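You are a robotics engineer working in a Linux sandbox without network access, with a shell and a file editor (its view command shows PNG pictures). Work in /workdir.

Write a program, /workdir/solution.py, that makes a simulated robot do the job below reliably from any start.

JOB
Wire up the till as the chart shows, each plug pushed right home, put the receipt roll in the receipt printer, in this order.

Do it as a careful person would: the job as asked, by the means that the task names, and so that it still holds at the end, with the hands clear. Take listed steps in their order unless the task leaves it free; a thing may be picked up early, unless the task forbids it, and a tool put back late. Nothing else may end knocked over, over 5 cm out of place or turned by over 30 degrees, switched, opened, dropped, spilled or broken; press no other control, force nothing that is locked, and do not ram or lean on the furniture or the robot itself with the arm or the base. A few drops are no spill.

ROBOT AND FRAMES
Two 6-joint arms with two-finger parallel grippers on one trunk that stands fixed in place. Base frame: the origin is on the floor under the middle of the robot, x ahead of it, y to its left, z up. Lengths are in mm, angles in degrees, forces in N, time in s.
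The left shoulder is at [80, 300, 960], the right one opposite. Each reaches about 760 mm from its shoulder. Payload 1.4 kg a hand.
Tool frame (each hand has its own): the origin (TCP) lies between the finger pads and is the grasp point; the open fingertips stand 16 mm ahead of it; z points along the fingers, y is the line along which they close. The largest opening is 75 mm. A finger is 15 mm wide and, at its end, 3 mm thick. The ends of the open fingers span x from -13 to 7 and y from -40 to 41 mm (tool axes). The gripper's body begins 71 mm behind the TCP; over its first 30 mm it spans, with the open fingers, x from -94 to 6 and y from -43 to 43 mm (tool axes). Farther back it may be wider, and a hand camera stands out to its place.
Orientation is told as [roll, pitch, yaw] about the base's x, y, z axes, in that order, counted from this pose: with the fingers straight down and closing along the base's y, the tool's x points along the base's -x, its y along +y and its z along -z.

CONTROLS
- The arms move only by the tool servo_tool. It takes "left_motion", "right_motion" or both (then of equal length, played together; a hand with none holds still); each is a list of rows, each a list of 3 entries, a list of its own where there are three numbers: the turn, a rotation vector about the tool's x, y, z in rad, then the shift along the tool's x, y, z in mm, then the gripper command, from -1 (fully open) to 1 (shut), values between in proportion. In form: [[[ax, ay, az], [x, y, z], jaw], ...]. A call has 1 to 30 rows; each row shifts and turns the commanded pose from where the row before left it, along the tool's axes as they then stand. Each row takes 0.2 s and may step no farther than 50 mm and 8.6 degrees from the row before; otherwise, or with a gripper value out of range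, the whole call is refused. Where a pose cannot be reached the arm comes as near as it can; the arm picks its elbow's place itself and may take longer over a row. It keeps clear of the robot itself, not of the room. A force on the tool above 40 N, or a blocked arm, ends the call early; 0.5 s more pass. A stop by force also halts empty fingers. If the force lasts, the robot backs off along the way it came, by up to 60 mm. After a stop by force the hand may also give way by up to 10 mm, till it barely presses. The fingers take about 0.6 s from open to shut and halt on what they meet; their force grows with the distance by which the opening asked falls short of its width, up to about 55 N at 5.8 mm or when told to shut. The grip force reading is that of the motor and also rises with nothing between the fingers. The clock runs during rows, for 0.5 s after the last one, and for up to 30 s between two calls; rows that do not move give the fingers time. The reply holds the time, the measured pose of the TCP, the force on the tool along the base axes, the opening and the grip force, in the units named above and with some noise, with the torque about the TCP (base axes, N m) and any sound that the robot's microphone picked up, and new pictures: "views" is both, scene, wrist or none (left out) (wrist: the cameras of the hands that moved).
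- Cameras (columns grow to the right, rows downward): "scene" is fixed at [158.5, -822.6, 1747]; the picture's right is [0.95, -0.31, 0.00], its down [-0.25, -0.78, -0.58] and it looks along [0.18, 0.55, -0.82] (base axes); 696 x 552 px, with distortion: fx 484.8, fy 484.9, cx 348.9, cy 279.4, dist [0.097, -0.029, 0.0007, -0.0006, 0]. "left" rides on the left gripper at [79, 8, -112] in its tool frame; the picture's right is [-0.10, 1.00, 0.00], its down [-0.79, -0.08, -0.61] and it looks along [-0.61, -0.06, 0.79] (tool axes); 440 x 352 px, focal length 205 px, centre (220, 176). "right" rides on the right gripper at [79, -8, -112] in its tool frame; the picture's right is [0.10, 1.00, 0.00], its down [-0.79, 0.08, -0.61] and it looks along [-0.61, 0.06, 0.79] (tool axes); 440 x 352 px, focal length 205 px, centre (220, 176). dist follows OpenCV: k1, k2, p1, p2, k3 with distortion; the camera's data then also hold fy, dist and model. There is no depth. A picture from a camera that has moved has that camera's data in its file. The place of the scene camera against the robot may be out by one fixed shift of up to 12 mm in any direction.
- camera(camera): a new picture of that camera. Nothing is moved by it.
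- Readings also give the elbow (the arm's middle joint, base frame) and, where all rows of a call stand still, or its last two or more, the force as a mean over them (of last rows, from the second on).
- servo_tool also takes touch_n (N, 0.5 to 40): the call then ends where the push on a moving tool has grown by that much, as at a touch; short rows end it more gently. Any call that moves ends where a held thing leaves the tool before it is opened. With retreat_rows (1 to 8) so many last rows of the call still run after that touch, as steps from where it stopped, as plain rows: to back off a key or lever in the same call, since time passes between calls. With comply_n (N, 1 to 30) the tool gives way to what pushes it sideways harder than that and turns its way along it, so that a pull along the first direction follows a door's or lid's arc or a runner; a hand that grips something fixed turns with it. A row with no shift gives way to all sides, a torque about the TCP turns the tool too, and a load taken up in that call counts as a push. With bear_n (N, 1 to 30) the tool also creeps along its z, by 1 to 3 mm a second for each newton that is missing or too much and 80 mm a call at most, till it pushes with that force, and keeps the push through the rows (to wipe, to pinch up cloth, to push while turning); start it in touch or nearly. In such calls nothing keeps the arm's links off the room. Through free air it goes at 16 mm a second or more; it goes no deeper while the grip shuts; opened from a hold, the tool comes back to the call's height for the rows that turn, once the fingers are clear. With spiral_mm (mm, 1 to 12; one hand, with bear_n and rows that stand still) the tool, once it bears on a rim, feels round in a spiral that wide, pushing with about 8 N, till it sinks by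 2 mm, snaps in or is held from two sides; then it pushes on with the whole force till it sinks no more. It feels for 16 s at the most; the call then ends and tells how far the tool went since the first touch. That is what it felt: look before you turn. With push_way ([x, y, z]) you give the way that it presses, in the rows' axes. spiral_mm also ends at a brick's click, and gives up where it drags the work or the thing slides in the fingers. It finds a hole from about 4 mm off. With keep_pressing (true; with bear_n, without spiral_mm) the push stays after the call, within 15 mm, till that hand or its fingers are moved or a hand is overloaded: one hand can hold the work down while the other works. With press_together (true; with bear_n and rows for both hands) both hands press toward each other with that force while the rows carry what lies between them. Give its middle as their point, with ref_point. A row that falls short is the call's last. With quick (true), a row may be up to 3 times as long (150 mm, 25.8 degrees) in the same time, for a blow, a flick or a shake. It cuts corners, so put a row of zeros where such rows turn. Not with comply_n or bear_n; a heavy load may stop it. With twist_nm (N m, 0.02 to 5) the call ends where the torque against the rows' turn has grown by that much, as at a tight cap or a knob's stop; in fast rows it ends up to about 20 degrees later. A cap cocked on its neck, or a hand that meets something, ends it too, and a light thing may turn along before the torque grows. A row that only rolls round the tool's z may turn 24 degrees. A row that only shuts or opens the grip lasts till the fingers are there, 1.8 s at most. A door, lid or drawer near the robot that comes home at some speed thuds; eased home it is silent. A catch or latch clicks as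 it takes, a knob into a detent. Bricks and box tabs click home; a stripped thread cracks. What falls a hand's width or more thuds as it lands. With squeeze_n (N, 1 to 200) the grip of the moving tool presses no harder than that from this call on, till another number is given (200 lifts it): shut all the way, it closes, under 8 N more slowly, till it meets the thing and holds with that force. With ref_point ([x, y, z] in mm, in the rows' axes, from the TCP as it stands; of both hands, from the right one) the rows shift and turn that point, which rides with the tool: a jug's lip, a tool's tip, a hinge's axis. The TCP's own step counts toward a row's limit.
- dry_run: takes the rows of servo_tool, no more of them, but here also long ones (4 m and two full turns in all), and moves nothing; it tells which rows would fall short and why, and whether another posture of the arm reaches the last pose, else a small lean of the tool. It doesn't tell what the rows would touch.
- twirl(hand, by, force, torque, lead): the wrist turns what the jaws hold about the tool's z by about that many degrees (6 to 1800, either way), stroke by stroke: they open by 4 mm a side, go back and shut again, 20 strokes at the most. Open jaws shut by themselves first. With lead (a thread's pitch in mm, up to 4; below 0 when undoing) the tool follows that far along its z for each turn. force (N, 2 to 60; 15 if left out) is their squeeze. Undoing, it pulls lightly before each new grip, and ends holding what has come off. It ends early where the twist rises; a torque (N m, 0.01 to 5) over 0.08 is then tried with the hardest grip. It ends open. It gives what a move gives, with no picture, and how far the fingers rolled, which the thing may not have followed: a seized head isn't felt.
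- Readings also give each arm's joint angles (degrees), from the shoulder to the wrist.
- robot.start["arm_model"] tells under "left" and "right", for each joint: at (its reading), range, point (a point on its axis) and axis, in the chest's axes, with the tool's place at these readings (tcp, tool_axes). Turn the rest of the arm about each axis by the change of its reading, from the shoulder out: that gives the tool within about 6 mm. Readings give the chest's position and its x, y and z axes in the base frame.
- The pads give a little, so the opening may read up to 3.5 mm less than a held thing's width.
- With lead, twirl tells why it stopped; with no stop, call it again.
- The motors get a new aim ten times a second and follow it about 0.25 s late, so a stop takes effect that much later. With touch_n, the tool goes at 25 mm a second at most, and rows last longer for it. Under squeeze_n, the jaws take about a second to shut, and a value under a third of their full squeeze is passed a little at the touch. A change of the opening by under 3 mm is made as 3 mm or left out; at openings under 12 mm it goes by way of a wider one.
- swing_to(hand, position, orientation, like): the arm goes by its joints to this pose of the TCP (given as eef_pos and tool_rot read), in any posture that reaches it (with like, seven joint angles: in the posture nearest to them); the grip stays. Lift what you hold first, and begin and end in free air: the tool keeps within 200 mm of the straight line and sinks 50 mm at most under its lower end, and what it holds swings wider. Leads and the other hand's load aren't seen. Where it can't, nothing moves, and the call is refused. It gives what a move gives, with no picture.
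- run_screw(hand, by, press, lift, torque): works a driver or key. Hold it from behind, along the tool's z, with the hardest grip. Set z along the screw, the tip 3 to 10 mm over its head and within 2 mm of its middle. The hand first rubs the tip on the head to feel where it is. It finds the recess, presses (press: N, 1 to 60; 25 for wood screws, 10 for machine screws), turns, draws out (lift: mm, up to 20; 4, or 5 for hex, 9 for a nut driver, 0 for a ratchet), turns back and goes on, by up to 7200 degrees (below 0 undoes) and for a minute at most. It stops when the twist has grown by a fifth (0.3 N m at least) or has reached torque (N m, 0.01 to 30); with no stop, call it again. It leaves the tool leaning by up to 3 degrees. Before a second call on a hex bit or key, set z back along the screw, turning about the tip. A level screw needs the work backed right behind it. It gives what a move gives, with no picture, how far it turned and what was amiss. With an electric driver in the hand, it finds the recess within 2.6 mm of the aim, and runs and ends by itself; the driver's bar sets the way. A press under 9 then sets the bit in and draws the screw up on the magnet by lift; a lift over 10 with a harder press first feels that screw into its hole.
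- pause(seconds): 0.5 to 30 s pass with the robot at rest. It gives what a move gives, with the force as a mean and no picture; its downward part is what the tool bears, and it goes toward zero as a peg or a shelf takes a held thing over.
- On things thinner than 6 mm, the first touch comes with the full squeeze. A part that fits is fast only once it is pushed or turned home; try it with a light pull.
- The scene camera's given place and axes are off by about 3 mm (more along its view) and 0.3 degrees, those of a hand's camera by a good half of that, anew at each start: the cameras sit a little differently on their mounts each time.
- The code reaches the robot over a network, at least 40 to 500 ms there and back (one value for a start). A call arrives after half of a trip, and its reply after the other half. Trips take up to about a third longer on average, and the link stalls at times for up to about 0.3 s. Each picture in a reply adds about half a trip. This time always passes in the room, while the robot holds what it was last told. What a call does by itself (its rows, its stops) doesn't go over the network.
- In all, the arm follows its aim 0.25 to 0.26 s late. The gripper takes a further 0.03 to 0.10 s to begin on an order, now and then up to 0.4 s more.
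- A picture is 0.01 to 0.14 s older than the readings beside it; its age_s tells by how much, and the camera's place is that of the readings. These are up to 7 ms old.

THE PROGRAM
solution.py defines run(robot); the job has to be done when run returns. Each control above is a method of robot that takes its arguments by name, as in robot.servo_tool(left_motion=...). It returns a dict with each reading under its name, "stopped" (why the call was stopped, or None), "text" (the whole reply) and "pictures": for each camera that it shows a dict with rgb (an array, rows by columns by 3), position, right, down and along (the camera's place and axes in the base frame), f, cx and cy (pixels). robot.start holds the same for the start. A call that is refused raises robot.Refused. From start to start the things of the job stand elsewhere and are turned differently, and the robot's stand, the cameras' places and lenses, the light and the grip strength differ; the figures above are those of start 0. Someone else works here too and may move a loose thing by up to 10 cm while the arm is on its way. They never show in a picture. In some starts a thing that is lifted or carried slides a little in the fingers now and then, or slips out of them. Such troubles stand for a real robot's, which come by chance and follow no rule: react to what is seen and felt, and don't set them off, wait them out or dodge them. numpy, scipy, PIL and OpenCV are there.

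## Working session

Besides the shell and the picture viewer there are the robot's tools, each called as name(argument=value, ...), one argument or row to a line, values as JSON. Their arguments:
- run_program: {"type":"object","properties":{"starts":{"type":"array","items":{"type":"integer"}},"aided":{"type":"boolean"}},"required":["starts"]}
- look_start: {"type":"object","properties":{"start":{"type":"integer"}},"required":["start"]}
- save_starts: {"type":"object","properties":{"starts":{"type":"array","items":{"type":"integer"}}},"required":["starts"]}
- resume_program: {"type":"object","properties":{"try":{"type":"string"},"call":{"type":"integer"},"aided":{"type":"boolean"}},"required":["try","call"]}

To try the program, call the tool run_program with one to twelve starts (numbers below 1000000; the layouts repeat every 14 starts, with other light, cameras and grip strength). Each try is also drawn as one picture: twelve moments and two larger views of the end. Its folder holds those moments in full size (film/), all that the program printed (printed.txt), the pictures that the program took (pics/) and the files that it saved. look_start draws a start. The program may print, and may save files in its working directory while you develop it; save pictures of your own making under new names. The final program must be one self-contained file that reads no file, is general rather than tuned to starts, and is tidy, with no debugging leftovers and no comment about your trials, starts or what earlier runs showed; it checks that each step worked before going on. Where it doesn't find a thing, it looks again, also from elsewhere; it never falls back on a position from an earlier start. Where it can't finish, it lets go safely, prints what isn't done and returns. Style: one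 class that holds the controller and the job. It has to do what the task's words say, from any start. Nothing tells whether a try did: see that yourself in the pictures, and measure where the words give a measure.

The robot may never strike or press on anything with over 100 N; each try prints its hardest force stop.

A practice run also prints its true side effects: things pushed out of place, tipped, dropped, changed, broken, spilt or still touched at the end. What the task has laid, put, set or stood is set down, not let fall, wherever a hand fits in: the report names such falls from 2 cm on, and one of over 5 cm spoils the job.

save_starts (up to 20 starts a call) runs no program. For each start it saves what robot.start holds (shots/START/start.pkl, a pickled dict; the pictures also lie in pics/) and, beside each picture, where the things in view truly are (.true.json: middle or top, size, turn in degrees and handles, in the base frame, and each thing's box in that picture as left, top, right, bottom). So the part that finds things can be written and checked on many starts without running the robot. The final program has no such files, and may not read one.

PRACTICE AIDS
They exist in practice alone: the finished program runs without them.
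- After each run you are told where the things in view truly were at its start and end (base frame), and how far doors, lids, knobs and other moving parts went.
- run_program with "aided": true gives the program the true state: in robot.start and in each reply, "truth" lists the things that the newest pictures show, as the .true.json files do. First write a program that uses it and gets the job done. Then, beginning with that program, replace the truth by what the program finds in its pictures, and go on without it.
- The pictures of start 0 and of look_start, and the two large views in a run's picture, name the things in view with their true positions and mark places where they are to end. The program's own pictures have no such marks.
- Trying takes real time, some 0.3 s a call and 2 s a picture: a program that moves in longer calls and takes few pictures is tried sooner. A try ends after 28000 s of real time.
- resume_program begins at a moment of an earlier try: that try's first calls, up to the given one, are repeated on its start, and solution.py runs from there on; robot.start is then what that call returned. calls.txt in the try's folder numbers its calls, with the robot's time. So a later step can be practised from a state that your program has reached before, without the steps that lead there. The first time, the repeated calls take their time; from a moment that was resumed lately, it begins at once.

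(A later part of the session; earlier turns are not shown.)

```bash
cd /workdir; cat src/e_core.py
```

```text
# ---------------------------------------------------------------- the robot and its job

JOINTS = [0, 1, 3, 4, 5, 6]  # the readings that belong to real joints
SLACK = np.array([0.3, 1.05, 0.9, 0.85, 0.7, 0.68])  # degrees a joint trails its aim, through friction
STIFFNESS = np.array([80.0, 80.0, 80.0, 10.0, 10.0, 10.0])  # N m per rad
SPARE = np.array([[6, 6, 22, 6, 6, 6], [6, 6, 10, 6, 6, 6]])  # degrees that a planned posture keeps from the joints' limits
SIDE_PLAY = 1.5  # mm by which the hand swings on unread when an arm that reaches sideways pushes ahead
STILL = 4  # rows that let an arm come to rest
AHEAD, DOWN = np.array([1.0, 0, 0]), np.array([0, 0, -1.0])

# The order keeps each low socket free of hanging leads until it has its plug.
ORDER = ["receipt printer", "till PRINTER", "power supply", "till POWER", "cash drawer",
         "till DRAWER", "card reader", "till CARDS", "scanner", "till SCANNER"]
# The pushes that drive a plug home, in N: ever harder, and to one side or another to free it where it binds.
PUSHES = np.array([(8, 0, 0), (15, 0, 0), (21, 0, 0), (25, 0, -2), (28, 0, -4), (29, 0, 3), (30, 3, -1), (31, -3, -1)], float)
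PUSHING_ELBOW, PICKING_ELBOW = 45, 38  # degrees that the elbow has to stay bent for a push, and for a grip
HANGING = 340.0  # the height of the top of a lead whose other end just clears the table
HOME_WITHIN = 1.7  # mm that a plug may seem to stand out when it is right home
PATIENCE = 15  # setbacks at one step before it is given up

# How the hand is turned against a thing, how much wider the fingers stand than it, and where on it they land.
Grip = namedtuple("Grip", "tilt lean skew room slide lift")

# Ways to hold a plug for a socket, as (tilt, lean, slide). A later group serves where the arm can use none before it:
# a very steep one for a socket close to the trunk, leaning ones for a socket far to the side.
HOLDS = [[*product((43, 48.5, 35), [0], (-3, -7, -10, 1)), (27, 0, -10), (27, 0, -13), (20, 0, -13)],
         [(14, 0, -15)],
         [*product((48.5, 55), (30, -30), (-3, -7))]]
BY_THE_CORD = -45  # the slide of a grip on the cord behind a plug


class Setback(Exception):
    """A step did not work."""


def is_plain(grip):
    return abs(grip.lean) < 5


def fellow(socket):
    """The socket at the other end of this one's lead."""
    return next(name for name in SOCKETS if name != socket and SOCKETS[name][0] == SOCKETS[socket][0])


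def tool_reading(reply, name):
    return frame(reply[name + "_eef_pos"], euler(*reply[name + "_tool_rot"]) @ FINGERS_DOWN)


class TillJob:
    def __init__(self, robot):
        self.robot, self.reply, self.in_doubt = robot, robot.start, False
        self.arms = [self.make_arm(name, first) for name, first in (("left", 6), ("right", 21))]
        self.take(robot.start)
        for arm in self.arms:
            arm.aim = arm.rest = arm.joints
        self.rough = self.till = np.eye(4)  # the till in the base frame: first guess and best estimate
        self.errors, self.fixes, self.fit = np.zeros(len(ERROR_SPREAD)), [], None
        self.plugs, self.roll, self.roll_loaded = [], None, False
        self.setbacks, self.boldness, self.dice = Counter(), 0, np.random.default_rng(0)
        self.litter = {colour: np.zeros(TABLE_GRID.shape[:2], np.float32) for colour in PAINT}
        self.litter["edge"] = (TABLE_GRID[..., 0] < TABLE_FRONT + 2).astype(np.float32)  # a finger would catch on it

    def make_arm(self, name, first):
        start = self.robot.start
        model, chest = start["arm_model"][name], np.array(start["chest position"])
        axes, limits = np.array(model["axis"])[JOINTS], np.array(model["range"])[JOINTS].T
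        limits[0, 2] = max(limits[0, 2], 10)  # the elbow is never quite stretched
        arm = SimpleNamespace(
            name=name, side=1 if name == "left" else -1, axes=axes / np.linalg.norm(axes, axis=1)[:, None],
            points=np.array(model["point"])[JOINTS] + chest, zero=np.array(model["at"])[JOINTS],
            limits=limits, tool=frame(model["tcp"] + chest, Rotation.from_matrix(np.transpose(model["tool_axes"])).as_matrix()),
            joints=np.array(start[name + "_joint angles"])[JOINTS],
            errors=slice(first, first + 15), travel=0.0, opening=FULL_OPENING, width=FULL_OPENING, held=None,
            table=np.array([-0.2, 0.15]), ready=False, parked=False)
        arm.mount = inverse(tool_reading(start, name)) @ make_view(start["pictures"][name]).pose
        return arm

    def other(self, arm):
        return self.arms[arm is self.arms[0]]

    # ------------------------------------------------------------ where the hands truly are

    def model(self, arm, joints, drift=0):
        """The hand's and its camera's pose, and how the camera's changes with the errors and the joints."""
        offsets, stand, mount = np.split(self.errors[arm.errors], [6, 9])
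        tool, jacobian = forward(arm, joints + offsets + drift)
        hand = inverse(self.till) @ shifted(tool, stand)
        camera = hand @ nudged(arm.mount, mount)

        def at_camera(axes, pivot):
            change = np.kron(np.eye(2), axes)
            change[:3, 3:] = np.radians(np.cross(axes.T, camera[:3, 3] - pivot)).T
            return change

        by_joints = at_camera(self.till[:3, :3].T, hand[:3, 3]) @ jacobian
        by_errors = np.zeros((6, len(self.errors)))
        by_errors[:, :6] = -at_camera(self.till[:3, :3].T, 0)
        by_errors[:, arm.errors] = np.hstack([by_joints, -by_errors[:, :3], np.kron(np.eye(2), hand[:3, :3])])
        return hand, camera, by_errors, by_joints

    def likeness(self, arm, joints, travel):
        """Covariance of the joints' leftover error in this posture with that at each fix."""
        apart = np.linalg.norm([fix.joints - joints for fix in self.fixes], axis=1)
        since = np.abs([fix.travel - travel for fix in self.fixes])
        return ([fix.arm is arm for fix in self.fixes]
                * (DRIFT ** 2 * np.exp(-(apart / 50) ** 2 / 2) + PLAY ** 2 * np.exp(-since / 15)))

    def calibrate(self):
        """Fit the till's place and the arms' errors to all camera poses measured so far."""
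        self.fixes = self.fixes[-120:]
        likeness = np.kron([self.likeness(fix.arm, fix.joints, fix.travel) for fix in self.fixes], np.ones((6, 6)))
        for _ in range(3 if len(self.fixes) < 12 else 1):
            _, cameras, by_errors, by_joints = zip(*(self.model(fix.arm, fix.joints) for fix in self.fixes))
            misses = np.concatenate([difference(fix.pose, camera) for fix, camera in zip(self.fixes, cameras)])
            by_errors, by_joints = np.vstack(by_errors), np.vstack(by_joints)
            trust = np.linalg.inv((by_errors * ERROR_SPREAD ** 2) @ by_errors.T + likeness * (by_joints @ by_joints.T)
                                  + block_diag(*(fix.noise for fix in self.fixes)))
            weights = trust @ (misses + by_errors @ self.errors)
            self.errors = ERROR_SPREAD ** 2 * (weights @ by_errors)
            self.till = nudged(self.rough, self.errors[:6])
        self.fit = SimpleNamespace(by_errors=by_errors, by_joints=by_joints, trust=trust, weights=weights)

    def drift(self, arm, joints):
        if not self.fixes:
            return np.zeros(6)
        travel = arm.travel + np.linalg.norm(joints - arm.joints)
        return np.repeat(self.likeness(arm, joints, travel), 6) * self.fit.weights @ self.fit.by_joints

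    def hand(self, arm, joints=None):
        joints = arm.joints if joints is None else joints
        return self.model(arm, joints, self.drift(arm, joints))[0]

    def joints_for(self, arm, pose, near=None, spare=SPARE):
        """The joint readings at which the hand is truly at this pose, or None if it is out of reach."""
        offsets, stand, _ = np.split(self.errors[arm.errors], [6, 9])
        goal, (low, high) = shifted(self.till @ pose, -stand), arm.limits + np.multiply([[1], [-1]], spare)
        if near is None:
            wrist = carry(goal, [-43, 0, -240]) - arm.points[0]
            near = np.clip([-arm.side * np.degrees(np.arctan2(wrist[1], wrist[0])), 25, 90, 30, 90, 0] - offsets, low, high)
        joints, miss = solve_joints(arm, goal, near + offsets, offsets + [np.minimum(low, near - 1), np.maximum(high, near + 1)])
        return None if miss > 0.5 else joints - offsets - self.drift(arm, joints - offsets)

    def look(self, arm):
        """Take a picture with a hand's camera; the sockets in it improve the calibration."""
        self.drive(arm, [], still=1, views="wrist")
        view = make_view(self.reply["pictures"][arm.name])
        view.hand, view.pose, by_errors, by_joints = self.model(arm, arm.joints, self.drift(arm, arm.joints))
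        view.table = arm.table
        if arm.held and not arm.held.known:
            self.sight_held(view, arm.held)
        self.mask_gripper(view, arm)
        unmarked = view.free.copy()
        for thing in filter(None, self.plugs + [self.roll]):
            pose = view.pose @ thing.in_camera if thing is arm.held else thing.pose
            if carry(inverse(view.pose), pose[:3, 3])[2] > 60:
                for part in parts_of(thing.kind):
                    cover(view.free, project(view, carry(pose, part)), 1 if thing is arm.held else 2)
        covariance = ((by_errors * ERROR_SPREAD ** 2) @ by_errors.T + (DRIFT ** 2 + PLAY ** 2) * by_joints @ by_joints.T
                      + spread(0.3, 0.3, 0.3, 0.1, 0.1, 0.1))
        if self.fixes:
            shared = ((by_errors * ERROR_SPREAD ** 2) @ self.fit.by_errors.T
                      + by_joints @ self.fit.by_joints.T * np.repeat(self.likeness(arm, arm.joints, arm.travel), 6))
            covariance -= shared @ self.fit.trust @ shared.T
        view.marks, pose, noise = track(view, covariance)
        if view.marks:
            self.fixes.append(SimpleNamespace(arm=arm, joints=arm.joints, travel=arm.travel, pose=pose, noise=noise))
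            self.calibrate()
            view.hand, view.pose, _, _ = self.model(arm, arm.joints, self.drift(arm, arm.joints))
        view.free, view.mount = unmarked, inverse(view.hand) @ view.pose
        hue = table_hue(view)
        view.table = arm.table = arm.table if hue is None else hue
        return view

    @staticmethod
    def sight_held(view, thing):
        """Measure how a thing sits in the fingers, as the median of its last three sightings."""
        view.free[GRIPPER_ROW:] = 0
        loose = spread(4, 2, 4, 0.5, 0.5, 0.5) if thing.kind == "roll" else spread(1, 3, 3, 0.5, 5, 0.5)
        gripped = view.pose @ thing.gripped
        fit = best_fit(fit_outline(view, gripped @ frame(shift), thing.kind, loose, (6, 3, 2, 1.5), TINT_AT_SOCKETS)
                       for shift in ((0, 0, 0), (0, -3, 0), (0, 3, 0), (0, 0, -4), (0, 0, 4)))
        if fit.share > 0.4:
            thing.sightings.append(difference(inverse(gripped) @ fit.pose, np.eye(4)))
        if thing.sightings:
            thing.in_camera = thing.gripped @ nudged(np.eye(4), np.median(thing.sightings[-3:], 0))

    @staticmethod
    def mask_gripper(view, arm):
        """Mask the fingers; a thing between them tells more closely where they are."""
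        view.free[GRIPPER_ROW:] = 0
        middle, margin = ((arm.mount @ arm.held.in_camera)[1, 3], 2) if arm.held else (0, 5)
        for finger in finger_corners(arm.width):
            cover(view.free, project(view, finger + [0, middle, 0], arm.mount), margin)

    def in_hand(self, arm):
        """The pose of the held thing in the tool frame."""
        return nudged(arm.mount, self.errors[arm.errors][9:]) @ arm.held.in_camera

    # ------------------------------------------------------------ moving

    def take(self, reply):
        """Note the readings of a reply."""
        self.reply = reply
        self.in_doubt |= "heard: pop" in reply["text"]
        for arm in self.arms:
            rounded = np.array(reply[arm.name + "_joint angles"])[JOINTS]
            joints = solve_joints(arm, tool_reading(reply, arm.name), rounded)[0]
            arm.travel += max(0.0, np.linalg.norm(joints - arm.joints) - 0.15)
            arm.joints, arm.width = joints, reply[arm.name + "_width"]

    def drive(self, arm, aims, still=STILL, **options):
        """Lead the joints' aims through these values; False if the robot stopped on the way."""
        jaw, rows, aims = 1 - 2 * arm.opening / FULL_OPENING, [], list(aims) or [arm.aim]
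        pose = forward(arm, arm.aim)[0]
        for aim in aims + aims[-1:] * (still - 1):
            for step in between(pose, forward(arm, aim)[0], 45, 8):
                move, pose = inverse(pose) @ step, step
                rows.append([turn_vector(move[:3, :3]).tolist(), move[:3, 3].tolist(), jaw])
        arm.aim = aims[-1]
        for first in range(0, len(rows), 30):
            try:
                self.take(self.robot.servo_tool(**{arm.name + "_motion": rows[first:first + 30]}, **options))
            except self.robot.Refused as refusal:
                arm.aim = arm.joints
                raise Setback(f"a move was refused ({refusal})") from refusal
            if self.reply["stopped"] or "commanded pose" in self.reply["text"] or "out of reach" in self.reply["text"]:
                self.restart_aim(arm)
                break
        if arm.held and arm.width < arm.held.width - 4:
            raise Setback(f"the {arm.held.kind} slipped out of the fingers")
        return arm.aim is aims[-1]

    def restart_aim(self, arm):
        """After a call that ended early, make the arm's aim the pose where it stands."""
        ending = self.reply
        if "commanded pose" not in ending["text"]:
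            with suppress(self.robot.Refused):
                self.take(self.robot.swing_to(hand=arm.name, position=ending[arm.name + "_eef_pos"],
                                              orientation=ending[arm.name + "_tool_rot"], like=ending[arm.name + "_joint angles"]))
        arm.aim, self.reply = arm.joints, ending

    def follow(self, arm, poses, pace=30.0):
        """Move the hand through these poses at pace mm a row, leading each joint by its slack.

        Where a joint lands short, its aim is taken to lie a little short too."""
        pose, joints, lead, aims = self.hand(arm), arm.joints, np.clip(arm.aim - arm.joints, -SLACK, SLACK), []
        for goal in poses:
            for pose in between(pose, goal, pace, pace / 5):
                following = self.joints_for(arm, pose, joints, 1)
                if following is None or np.abs(following - joints).max() > 30:
                    raise Setback("a pose is out of reach")
                change, joints = following - joints, following
                lead = np.where(abs(change) > 0.03, np.sign(change) * SLACK, lead)
                aims.append(joints + lead)
        if not self.drive(arm, aims):
            raise Setback(f"the arm was stopped ({self.reply['stopped'] or 'out of reach'})")
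        arm.aim = arm.aim - 0.3 * np.clip(joints - arm.joints, -2, 2) * (abs(change) > 0.2)

    def joint_step(self, arm, joints, step):
        """The change of the joints that nudges the hand by a small step."""
        jacobian = forward(arm, joints)[1]
        step = np.kron(np.eye(2), self.till[:3, :3]) @ step
        return np.linalg.solve(jacobian.T @ jacobian + 1e-3 * np.eye(6), jacobian.T @ step)

    def give(self, arm, joints, force, point):
        """How far each joint's aim has to lead for a force on a point of the tool frame."""
        tool, jacobian = forward(arm, joints)
        force = self.till[:3, :3] @ force
        load = np.r_[np.degrees(force), np.cross(tool[:3, :3] @ point, force)]
        return np.degrees(load @ jacobian / 1000 / STIFFNESS)

    def stance(self, arm, goal, way):
        """The joints at a goal, and their change for each mm along way."""
        joints = self.joints_for(arm, goal, arm.joints, 1)
        if joints is None:
            raise Setback("a pose is out of reach")
        return joints, self.joint_step(arm, joints, np.r_[way, 0, 0, 0])

    def settle(self, arm, goal, way, within, tries, beyond=0.0, force=0.0):
        """Run up to a pose along way, again and again, until the hand lands within so many mm of it.

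        Every joint arrives from the same side each time. With beyond, the run is aimed so much farther,
        to end in touch, and then leans on with the force; only the miss across the way counts."""
        for _ in range(tries):
            joints, advance = self.stance(arm, shifted(goal, way * beyond), way)
            lead, back = np.copysign(SLACK, advance), np.copysign(np.maximum(abs(advance) * (7 + 1.5 * beyond), 0.2), advance)
            aims = [joints - back - 1.3 * lead] * 2 + [joints - back + 0.3 * lead]
            aims += [joints + lead - back * share for share in (0.75, 0.5, 0.25, 0, 0)]
            if force:
                lean = self.give(arm, joints, force * way, tip_of(arm.held.kind, self.in_hand(arm)))
                aims += [aims[-1] + lean / 2, aims[-1] + lean]
            if not self.drive(arm, aims):
                raise Setback(f"the arm was stopped ({self.reply['stopped'] or 'out of reach'})")
            miss = difference(goal, self.hand(arm))
            if beyond:
                miss = np.r_[miss[:3] - way * (miss[:3] @ way), 0, 0, 0]
            arm.aim = arm.aim - 0.5 * np.clip(self.joint_step(arm, joints, miss), -2, 2)
            if np.linalg.norm(miss) < within:
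                return

    def press(self, arm, goal, force):
        """Push toward a pose with a pulse of this force, keeping the soft wrist straight."""
        size = np.linalg.norm(force)
        joints, advance = self.stance(arm, goal, force / size)
        ramp = np.r_[min(2.5, size / 4):size:4.5] / size
        lean = self.give(arm, joints, force, tip_of(arm.held.kind, self.in_hand(arm)))
        self.drive(arm, joints + np.copysign(SLACK, advance) + np.outer(np.r_[ramp, 1, 1, 1, ramp[::-1]], lean))

    def set_jaws(self, arm, opening, **options):
        """Open or shut the fingers; a stop by force halts them, and then they are told again."""
        arm.opening = opening
        for _ in range(3):
            if self.drive(arm, [], still=6, **options):
                return

    # ------------------------------------------------------------ finding a way

    def obstacles(self, arm):
        """Boxes round what this arm's hand has to keep clear of."""
        boxes = [box[:2] for box in DEVICES.values()] + BACKGROUND
        boxes += [SOCKETS[plug.socket][1] + np.array([(-42, -9, -7), (0, 9, 7)]) for plug in self.plugs if plug.socket]
        other = self.other(arm)
        bodies = [(carry(self.hand(other, other.rest), hand_balls(20)[:, :3]), 40)]
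        if self.roll and self.roll is not arm.held:
            bodies.append((carry(self.roll.pose, parts_of("roll")[0]), 1))
        return np.array(boxes + [(points.min(0) - margin, points.max(0) + margin) for points, margin in bodies])

    def clearances(self, arm, poses, opening, load=np.zeros((0, 3)), boxes=None):
        """The distance of the hand and its load from the obstacles, at each of these poses."""
        balls = np.vstack([hand_balls(opening), np.c_[load, np.zeros(len(load))]])
        boxes = self.obstacles(arm) if boxes is None else boxes
        return np.array([ball_distance(pose, balls, boxes) for pose in poses])

    def reaches(self, arm, poses, joints=None, margin=25.0):
        """Whether the arm can pass through these poses, without a jump of its joints and with its links clear."""
        lows, highs = np.transpose([box[:2] for box in DEVICES.values()], (1, 0, 2))
        other, balls = self.other(arm), hand_balls(25)
        resting = skeleton(other, other.rest)[1].reshape(-1, 1, 1, 3)
        for pose in poses:
            before, joints = joints, self.joints_for(arm, pose, joints)
            if joints is None or (before is not None and np.abs(joints - before).max() > 30):
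                return False
            tool, links = skeleton(arm, joints)
            if (box_distance(carry(pose @ inverse(tool), links[2])[:, None], lows, highs).min() < WRIST_RADIUS
                    or ball_distance(tool, balls, TRUNK) < 11 + margin / 2.5
                    or np.linalg.norm(links - resting, axis=-1).min() < ARMS_APART + margin):
                return False
        return True

    def crossings(self, arm, start, goal):
        """Ways from one pose to another: straight, by way of an easy posture, and as the joints would go."""
        middle = (start[:3, 3] + goal[:3, 3]) / 2
        ways = [[start, goal], [start, frame(middle, hand_axes(self.bearing(arm, middle), 25)), goal]]
        ends = [self.joints_for(arm, start, arm.joints), self.joints_for(arm, goal)]
        if ends[0] is not None and ends[1] is not None:
            ways.append([start, *(self.hand(arm, joints) for joints in np.linspace(*ends, 7)[1:-1]), goal])
        return ways

    def travel(self, arm, goal, height=150.0, pull=(0, 0, 0)):
        """Take the hand to a pose by a short free way that crosses at about this height or more.

        pull shifts the top of the first rise, so that a lead in the hand stays slack."""
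        start, opening = self.hand(arm), max(arm.width, arm.opening)
        load = carry(self.in_hand(arm), np.vstack(parts_of(arm.held.kind))) if arm.held else np.zeros((0, 3))
        ends = self.clearances(arm, [start, goal], opening, load)
        ways = []
        for rise, back, share in product((0, 45, 90, -25), (1000, -70, -130), (1, 0)[:1 + np.any(pull)]):
            up, over = (shifted(pose, [min(0, back - pose[0, 3]), 0, max(0, height + rise - pose[2, 3])])
                        for pose in (shifted(start, np.multiply(pull, share)), goal))
            for crossing in self.crossings(arm, up, over):
                stops = [start, *crossing, goal]
                way = [pose for a, b in zip(stops, stops[1:]) for pose in between(a, b, 30, 6)]
                ways.append((len(way) + 10 * (1 - share) + 25 * (rise < 0) + 8 * (len(crossing) > 3), way))
        boxes, rated = self.obstacles(arm), []
        for length, way in sorted(ways, key=lambda item: item[0]):
            if rated and length > min(rated)[0]:
                break
            apart = np.linalg.norm([[pose[:3, 3] - end[:3, 3] for end in (start, goal)] for pose in way], axis=2)
            wanted = np.minimum((ends - 2 + 0.1 * apart).min(1), 18)
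            lack = (wanted - self.clearances(arm, way, opening, load, boxes)).max()
            if lack < 10 and self.reaches(arm, way, arm.joints, 0):
                rated.append((length + 4 * max(lack, 0), len(rated), way))
        if not rated:
            if start[2, 3] < 230 and not arm.held:
                self.follow(arm, [shifted(start, [-15, 0, 40])], 12)
            raise Setback("there is no free way")
        arm.parked = False
        self.follow(arm, min(rated)[2])

    def bearing(self, arm, point):
        """The direction of a point from the arm's shoulder."""
        way = point - carry(inverse(self.till), arm.points[0])
        return np.degrees(np.arctan2(way[1], way[0]))

    def park(self, arm):
        """Draw an arm back to its own side."""
        for out in (580, 460, 380, 320, 260):
            pose = inverse(self.till) @ frame((280, arm.side * out, TABLE_HEIGHT + 200), FINGERS_DOWN)
            joints = self.joints_for(arm, pose)
            if not arm.parked and joints is not None and self.clearances(arm, [pose], 20)[0] > 20:
                self.travel(arm, pose, 170)
                arm.parked, arm.rest = True, joints

    def turn_to(self, arm):
        """Make room for this arm to work; if the other cannot go back, keep clear of it where it is."""
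        other = self.other(arm)
        try:
            self.park(other)
        except Setback:
            other.rest = other.joints
```

```bash
cd /workdir; cat src/a_model.py; cat dev/dbg.py; cat dev/x_cap.py dev/b3.sh
```

```text
"""Wire up the till as its chart shows, then put the receipt roll in the printer.

Lengths are in mm. Poses are 4 x 4 matrices, given in the till's frame unless named otherwise:
its origin is on the table under the till's POWER socket, x points into the devices, y to the
left and z up. A plug's own x points along its nose, from the middle of its body.
"""
from collections import Counter, namedtuple
from contextlib import suppress
from itertools import islice, product
from types import SimpleNamespace

import cv2
import numpy as np
from scipy.linalg import block_diag
from scipy.spatial.transform import Rotation
from scipy.special import ndtr

# ---------------------------------------------------------------- what the things are like

TABLE_HEIGHT, TABLE_FRONT = 740.0, -240.0
LIGHT, DARK = (170, 175, 175), (42, 43, 47)
PAINT = {"white": (225, 225, 220), "yellow": (225, 185, 25), "red": (185, 40, 40),
         "green": (35, 130, 60), "blue": (38, 88, 195)}
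HOLE = {"white": (5.5, 5.5), "yellow": (12.8, 8.8), "red": (12.8, 8.8), "green": (13, 5.4), "blue": (13, 5.4)}

# The chart joins the two sockets of each colour. Name: colour, place, shade of the face.
SOCKETS = {
    "till POWER": ("white", np.array([0, -0.4, 103]), LIGHT),
    "till PRINTER": ("yellow", np.array([0, -50.2, 103]), LIGHT),
    "till DRAWER": ("red", np.array([0, -100, 103]), LIGHT),
    "till CARDS": ("green", np.array([0, -149.8, 103]), LIGHT),
    "till SCANNER": ("blue", np.array([0, -199.6, 103]), LIGHT),
    "power supply": ("white", np.array([0, 235, 30]), DARK),
    "receipt printer": ("yellow", np.array([0, 130, 40]), DARK),
    "cash drawer": ("red", np.array([0, -160, 40]), DARK),
    "card reader": ("green", np.array([0, -305, 40]), LIGHT),
    "scanner": ("blue", np.array([0, -415, 40]), DARK),
}

# Outer boxes of the bolted-down devices: low corner, high corner, shade.
DEVICES = {
    "power supply": ((0, 200, 0), (110, 270, 58), DARK),
    "receipt printer": ((0, 72, 0), (160, 188, 74), DARK),
    "cash drawer": ((0, -240, 0), (330, 40, 80), DARK),
    "till": ((0, -235, 80), (135, 35, 146), LIGHT),
    "card reader": ((0, -342, 0), (125, -266, 68), LIGHT),
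    "scanner": ((0, -458, 0), (90, -372, 80), DARK),
    "scanner's head": ((15, -458, 80), (90, -372, 150), DARK),
}
# The screen and the chart, the power supply's switch, the wall, and the table less a skin that fingertips may touch.
BACKGROUND = [((200, -240, 0), (500, 500, 450)), ((5, 270, 15), (40, 303, 45)),
              ((-300, 490, -740), (500, 900, 900)), ((TABLE_FRONT, -900, -99), (500, 490, -5))]

# A plug's body: length, width, height and edge radius; then the length of its nose.
PLUG = {"white": (32, 13, 13, 2.0, 9), "yellow": (32, 16, 14, 2.0, 12), "red": (32, 16, 14, 2.0, 12),
        "green": (31, 17, 11, 1.5, 8.5), "blue": (31, 17, 11, 1.5, 8.5)}
SLEEVE, LEAD_LENGTH = 11.0, 300.0
ROLL_RADIUS, ROLL_WIDTH = 23.5, 57.0
BAY = np.array([54.0, 130.3, 63.5])  # the middle of a roll that lies in the printer

# ---------------------------------------------------------------- what the hand is like

# Corners of a finger in the tool frame, with y counted outward from its inner face.
FINGER = np.array([(7.5, 0, 14.5), (0, 0, 16.3), (-17, 0, 1), (-45, 0, -40), (-58, 0, -70), (14, 0, -70),
                   (7.5, 3, 14.5), (0, 3, 16.3), (14, 22, -70), (14, 22, -55), (-58, 22, -70)], float)
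PAD = np.array([2.0, 0.0, 8.0])  # the middle of the patch with which the fingertips hold a plug
GRIPPER_ROW = 236  # a hand camera's picture shows only the gripper from this row on
FULL_OPENING, WRIST_RADIUS = 75.0, 68.0
ARMS_APART = 140.0  # the least distance between the middle lines of the two arms
# Boxes in the base frame round the slab that bears the arms, and round their feet.
TRUNK = np.array([((-80, -435, 770), (157, 435, 845)), ((45, 265, 845), (115, 335, 1000)), ((45, -335, 845), (115, -265, 1000))])

# How far off these may be: the till's first guessed pose; then, for each arm, its joints' zeros,
# its stand and its camera's mount. What is left of a joint's error drifts with posture, or is play.
ERROR_SPREAD = np.array([25, 25, 1.5, 0.1, 0.1, 5] + 2 * ([3] * 6 + [1.5] * 3 + [1.5] * 3 + [0.25] * 3))
DRIFT, PLAY = 0.25, 0.12

# ---------------------------------------------------------------- geometry

FINGERS_DOWN = np.diag([-1.0, 1.0, -1.0])


def frame(position=(0, 0, 0), axes=np.eye(3)):
    pose = np.eye(4)
    pose[:3, :3], pose[:3, 3] = axes, position
    return pose


def inverse(pose):
    return frame(-pose[:3, 3] @ pose[:3, :3], pose[:3, :3].T)


def carry(pose, points):
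    return np.asarray(points) @ pose[:3, :3].T + pose[:3, 3]


def shifted(pose, shift):
    return frame(pose[:3, 3] + shift, pose[:3, :3])


def turn(vector):
    """The rotation matrix of a rotation vector in radians."""
    return cv2.Rodrigues(np.array(vector, float))[0]


def turn_vector(axes):
    return Rotation.from_matrix(axes).as_rotvec()


def euler(roll=0.0, pitch=0.0, yaw=0.0):
    return Rotation.from_euler("xyz", [roll, pitch, yaw], degrees=True).as_matrix()


def heading(pose):
    return np.degrees(np.arctan2(pose[1, 0], pose[0, 0]))


def distance(pose, other):
    return np.linalg.norm(pose[:3, 3] - other[:3, 3])


def nudged(pose, step):
    """The pose shifted by step[:3] and turned about its origin by step[3:] degrees."""
    return frame(pose[:3, 3] + step[:3], turn(np.radians(step[3:])) @ pose[:3, :3])


def difference(goal, pose):
    """The step that nudges pose onto goal."""
    return np.r_[goal[:3, 3] - pose[:3, 3], np.degrees(turn_vector(goal[:3, :3] @ pose[:3, :3].T))]


def between(start, goal, shift, angle):
    """Evenly spaced poses after start up to goal, at most shift mm and angle degrees apart."""
    step = difference(goal, start)
    count = max(1, int(np.ceil(max(np.linalg.norm(step[:3]) / shift, np.linalg.norm(step[3:]) / angle))))
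    return [nudged(start, step * (i + 1) / count) for i in range(count)]


def spread(*deviations):
    """The covariance of independent errors."""
    return np.diag(np.square(deviations, dtype=float))


def lattice(*axes):
    return np.stack(np.meshgrid(*axes, indexing="ij"), -1).astype(float)


def box_distance(points, low, high):
    """Signed distance of the points from a box."""
    outside = np.maximum(np.subtract(low, points), np.subtract(points, high))
    return np.linalg.norm(np.maximum(outside, 0), axis=-1) + np.minimum(outside.max(-1), 0)


def linkage(arm, joints):
    """The tool's pose in the base frame at these joint angles, with each joint's axis and a point on it."""
    axes, shift, hinges, points = np.eye(3), np.zeros(3), [], []
    for axis, point, angle in zip(arm.axes, arm.points, np.radians(joints - arm.zero)):
        hinges.append(axes @ axis)
        points.append(axes @ point + shift)
        step = turn(axis * angle)
        shift, axes = shift + axes @ (point - step @ point), axes @ step
    return frame(shift, axes) @ arm.tool, np.array(hinges), np.array(points)


def skeleton(arm, joints):
    """The tool's pose, and points along the upper arm, the forearm, the wrist and the hand, in the base frame."""
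    tool, _, points = linkage(arm, joints)
    corners = np.vstack([points[1:5], carry(tool, (-43, 0, -100))])
    return tool, np.linspace(corners[:-1], corners[1:], 8, axis=1)


def forward(arm, joints):
    """The tool's pose at these joint angles, and its change with each angle (per degree)."""
    pose, hinges, points = linkage(arm, joints)
    return pose, np.vstack([np.radians(np.cross(hinges, pose[:3, 3] - points)).T, hinges.T])


def solve_joints(arm, goal, joints, limits=(-360, 360)):
    """Joint angles near the given ones for a tool pose in the base frame, and the miss that remains."""
    scale = np.array([1, 1, 1, 3, 3, 3.0])
    for _ in range(25):
        pose, jacobian = forward(arm, joints)
        miss, jacobian = difference(goal, pose) * scale, jacobian * scale[:, None]
        if np.abs(miss).max() < 0.003:
            break
        step = np.linalg.solve(jacobian.T @ jacobian + 0.01 * np.eye(6), jacobian.T @ miss)
        joints = np.clip(joints + step * min(1, 25 / np.abs(step).max()), *limits)
    return joints, np.linalg.norm(miss)


def hand_axes(yaw=0.0, tilt=0.0, lean=0.0):
    """The hand's axes with its fingers tilted forward, then leant to the left, then turned."""
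    return euler(lean, 0, yaw) @ euler(pitch=-tilt) @ FINGERS_DOWN


def finger_corners(opening):
    """The corners of the two fingers in the tool frame."""
    return np.array([(FINGER + [0, opening / 2, 0]) * [1, side, 1] for side in (1, -1)])


def hand_balls(opening):
    """Centres and radii of balls that outline the hand, with its wrist and its camera, in the tool frame."""
    corners = finger_corners(opening)
    edges = [np.linspace(corners[:, a], corners[:, b], 6)
             for a, b in ((2, 3), (3, 4), (0, 5), (6, 9), (7, 10), (1, 2), (8, 10))]
    body = lattice(np.linspace(-94, 10, 9), np.linspace(-46, 46, 3), [-71, -101])
    rack = lattice(np.linspace(-94, -76, 5), [-30, 0, 30], [-51])
    points = np.vstack([np.reshape(part, (-1, 3)) for part in (edges, body, rack)])
    round_parts = [(-43, 0, -130, 36), (-43, 0, -170, 45), (-43, 0, -235, 48),
                   (82, 0, -116, 24), (55, 0, -114, 10), (30, 0, -114, 10)]
    return np.vstack([np.c_[points, np.zeros(len(points))], round_parts])


def ball_distance(pose, balls, boxes):
    """The least distance between some balls, given in the frame of this pose, and some boxes."""
    return (box_distance(carry(pose, balls[:, :3])[:, None], boxes[:, 0], boxes[:, 1]) - balls[:, 3:]).min()


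def roll_of(pose):
    """How far a plug is tipped about its length, from -90 to 90 degrees."""
    return (np.degrees(np.arctan2(pose[2, 1], pose[2, 2])) + 90) % 180 - 90


def on_side(pose):
    return abs(roll_of(pose)) > 55


def girth(kind, pose):
    """How wide and how high a plug or the roll is as it lies at this pose."""
    if kind == "roll":
        return ROLL_WIDTH, 2 * ROLL_RADIUS
    return PLUG[kind][2:0:-1] if on_side(pose) else PLUG[kind][1:3]


def lying(kind, x, y, yaw, roll=0.0):
    """The pose of a plug on the table."""
    axes, (_, width, height, radius, _) = euler(roll, 0, yaw), PLUG[kind]
    return frame((x, y, abs(axes[2, 1:]) @ [width / 2 - radius, height / 2 - radius] + radius), axes)


def is_loose(pose):
    """Whether a plug lies on the table, rather than sits in a socket."""
    return pose[2, 3] < 25


def grip_pose(kind, pose, grip):
    """The hand's pose for a grip on a plug or the roll at this pose; on the table, the fingertips go right down."""
    axes = euler(yaw=heading(pose)) @ hand_axes(grip.skew, grip.tilt, grip.lean)
    hand = frame(carry(pose, (grip.slide, 0, 0)) - axes @ PAD, axes)
    if kind == "roll" or not is_loose(pose):
        return shifted(hand, [0, 0, grip.lift])
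    lowest = carry(hand, finger_corners(girth(kind, pose)[0] + grip.room))[..., 2].min()
    table = max(-0.5, pose[2, 3] - lying(kind, 0, 0, 0, roll_of(pose))[2, 3])
    return shifted(hand, [0, 0, table + grip.lift - lowest])


def clamped(hand, pose):
    """How a thing at this pose sits in the tool frame once the fingers have shut on it; a loose plug lines up."""
    held = inverse(hand) @ pose
    across = held[:3, 1 + abs(held[1, 1:3]).argmax()]
    swing = np.cross(across * np.sign(across[1]), [0, 1, 0]) * is_loose(pose)
    return frame(held[:3, 3] * [1, 0, 1], turn(swing / np.sinc(np.arcsin(np.linalg.norm(swing)) / np.pi)) @ held[:3, :3])


def breadth(kind, held):
    """How far apart the fingers stand on a plug that sits like this in the tool frame."""
    _, width, height, radius, _ = PLUG[kind]
    return abs(held[1, 1:3]) @ [width - 2 * radius, height - 2 * radius] + 2 * radius


def tip_of(kind, pose):
    """The tip of the nose of a plug at this pose."""
    length, _, _, _, nose = PLUG[kind]
    return carry(pose, (length / 2 + nose, 0, 0))


def seated(socket, depth=None, offset=(0, 0), pitch=0.0):
    """The pose of a plug that is home in a socket, or has its nose so deep in it and that far off it in y and z."""
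    colour, place, _ = SOCKETS[socket]
    length, _, _, _, nose = PLUG[colour]
    return frame(place + [nose if depth is None else depth, *offset], euler(pitch=pitch)) @ frame((-length / 2 - nose, 0, 0))


def loop_of(colour):
    """The box round a lead that hangs between its two sockets."""
    low, high = sorted(place[1] for paint, place, _ in SOCKETS.values() if paint == colour)
    return np.array([(-45 - 0.45 * np.sqrt(LEAD_LENGTH ** 2 - (high - low) ** 2), low - 35, -20), (0, high + 35, 105)])



# ======================================================== development only
import pickle as _pk, time as _time, traceback as _tb
np.set_printoptions(precision=1,suppress=True,linewidth=220)
_LOG=[]; _F=open('dbg.txt','a',buffering=1); _N=[0]
def _s(a):
    if isinstance(a,(float,np.floating)): return '%.2f'%a
    if isinstance(a,np.ndarray): return '['+' '.join('%.1f'%x for x in a.ravel())+']'
    return str(a)
def say(*a): print('%4d'%_N[0],*map(_s,a),file=_F)
class Rec:
    def __init__(s,robot): s._r=robot; s.start=robot.start; s.Refused=robot.Refused; _LOG.append(('start',{},robot.start))
    def __getattr__(s,n):
        def f(**k):
            r=getattr(s._r,n)(**k); _N[0]+=1; _LOG.append((n,k,{a:b for a,b in r.items() if a!='pictures'}))
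            extra=[l for l in r['text'].split('\n') if not l.startswith(('left_','right_','chest','time','stops so far','picture','{','left joints','right joints','head'))]
            if extra and n!='camera': say('!!',extra)
            return r
        return f
def pose6(T): return np.r_[T[:3,3],Rotation.from_matrix(T[:3,:3]).as_euler('xyz',degrees=True)].round(1)
def hand6(T): return pose6(T@frame(axes=FINGERS_DOWN))
def p3(T): return '(%.0f %.0f %.0f / %.0f)'%(*T[:3,3],heading(T))
def dump(): _pk.dump(_LOG,open('log.pkl','wb'))
def wrap(name,before=None,after=None):
    old=getattr(TillJob,name)
    def f(self,*a,**k):
        x=before(self,*a,**k) if before else None; r=old(self,*a,**k)
        if after: after(self,r,x,*a,**k)
        return r
    setattr(TillJob,name,f)
def _after_look(self,v,before,arm,*a,**k):
    h=arm.held
    say('  look',arm.name[0],'marks',v.marks,hand6(v.hand),'corr',difference(v.hand,before)[:3],*(('held',_best[0],pose6(frame(axes=hand_axes(0,47))@self.in_hand(arm))) if h else ()))
    _LOG.append(('view',dict(arm=arm.name,n=_N[0],pose=v.pose,hand=v.hand,mount=v.mount,marks=v.marks,joints=arm.joints,width=arm.width,travel=arm.travel,till=self.till,nominal=arm.mount,table=v.table,
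        fix=(self.fixes[-1].pose,self.fixes[-1].noise) if v.marks else None,held=h and (h.kind,h.in_camera,h.gripped),plugs=[(p.kind,p.pose,p.socket) for p in self.plugs],roll=self.roll and self.roll.pose),self.reply))
wrap('look',lambda s,arm,*a,**k:s.hand(arm),_after_look)
wrap('drive',lambda s,arm,*a,**k:(arm.joints,arm.aim),lambda s,r,x,arm,aims,*a,**k:_LOG.append(('drive',dict(n=_N[0],arm=arm.name,q0=x[0],a0=x[1],q=arm.joints,a=arm.aim,rows=len(aims)),None)))
def p4(T): return p3(T)+('R%.0f'%roll_of(T) if abs(roll_of(T))>3 else '')+('P%.0f'%np.degrees(-T[2,0]) if abs(T[2,0])>.06 else '')
def g4(g): return '(t%g l%.0f k%g r%g s%g u%g)'%tuple(g)
wrap('note_table',None,lambda s,*a:say('  table',*['%s%s%.1f%s'%(p.kind[0],p4(p.pose),p.share,'' if p.fresh else '?') for p in s.plugs if not p.socket],'roll',s.roll and p3(s.roll.pose)))
_cur=[None]
wrap('attempt',lambda s,name,*a:_cur.__setitem__(0,name))
wrap('plan_shift',None,lambda s,r,*a:say('SHIFT',r and p3(r[2]),r and r[3]))
wrap('laying_way',None,lambda s,r,x,arm,so,place:r and say('LAY',p3(place),pose6(r[2]@s.in_hand(arm)).round().astype(int).tolist()[2:]))
def _state(s): _pk.dump({k:v for k,v in vars(s).items() if k not in('robot','reply')},open('state_%d.pkl'%_N[0],'wb'))
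wrap('recover',lambda s,why:(_state(s),say('SETBACK',_cur[0],':',why,[a.width for a in s.arms])))
wrap('pick',lambda s,arm,plug,grip,**k:say('WORK',_cur[0],':',arm.name[0],plug.kind,p4(plug.pose),g4(grip)),lambda s,r,x,arm,thing,grip,**k:say('  picked w',arm.width,'prior',pose6(frame(axes=hand_axes(0,47))@s.in_hand(arm))))
_sock=[None]
def _nose(s,arm): return s.nose(arm)-SOCKETS[_sock[0]][1]
wrap('push_home',lambda s,arm,socket,*a:(_sock.__setitem__(0,socket),say('  aligned',_nose(s,arm))),lambda s,r,x,arm,socket,*a:say('HOME' if r else 'MISSED',socket))
wrap('press',None,lambda s,r,x,arm,goal,force:say('  press',int(force[0]),_nose(s,arm)) if arm.held and _sock[0] else 0)
_fo=fit_outline; _best=[0]
def best_fit(fits):
    r=max(fits,key=lambda f:f.share); _best[0]=r.share; return r
wrap('inspect',None,lambda s,r,x,plug,view:say('  out',plug.socket,r,_best[0]))
def run(robot):
    j=TillJob(Rec(robot)); t=_time.time()
    try: (experiment if 'experiment' in globals() else TillJob.run)(j)
    except BaseException: say(_tb.format_exc()); raise
    finally: say('END',j.reply['time'],'real %.0f'%(_time.time()-t),'cpu %.0f'%_time.process_time(),{k:int(v) for k,v in j.setbacks.items() if v>=1}); dump()
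wrap('check_bay',None,lambda s,r,x:say('BAY ok',_best[0]))
wrap('take_roll',lambda s:say('WORK roll',p3(s.roll.pose)),lambda s,r,x:say('  picked w',r.width))
_print=print
def print(*a,**k):
    if k or not str(a[0]).startswith('Setback'): _print(*a,**k)
PATIENCE=9
#!/bin/bash
# b3.sh run [width] [first] [last]: b2.sh without the clean steps
/workdir/dev/b2.sh $1 400 1 200 | grep -v -E "^ ?[0-9]+ [A-Za-z ]+: [lr] [a-z]+ \([^)]*\) +(\([^)]*\) )?w[0-9.]+ (LAY [^A-Z]*)?(<posture> )?HOME$" | sed -E 's/ : ([lr]) (yellow|white|red|green|blue)/ \1/; s/power supply/psu/; s/card reader/cr/; s/SHIFT /SH/g; s/ [5-9]\//\//g; s/the fingers //; s/\) 0( |$)/)\1/g; s/(NOSH )+/NOSH /g' | cut -c1-${2:-130} | sed -n "${3:-1},${4:-25}p"
```

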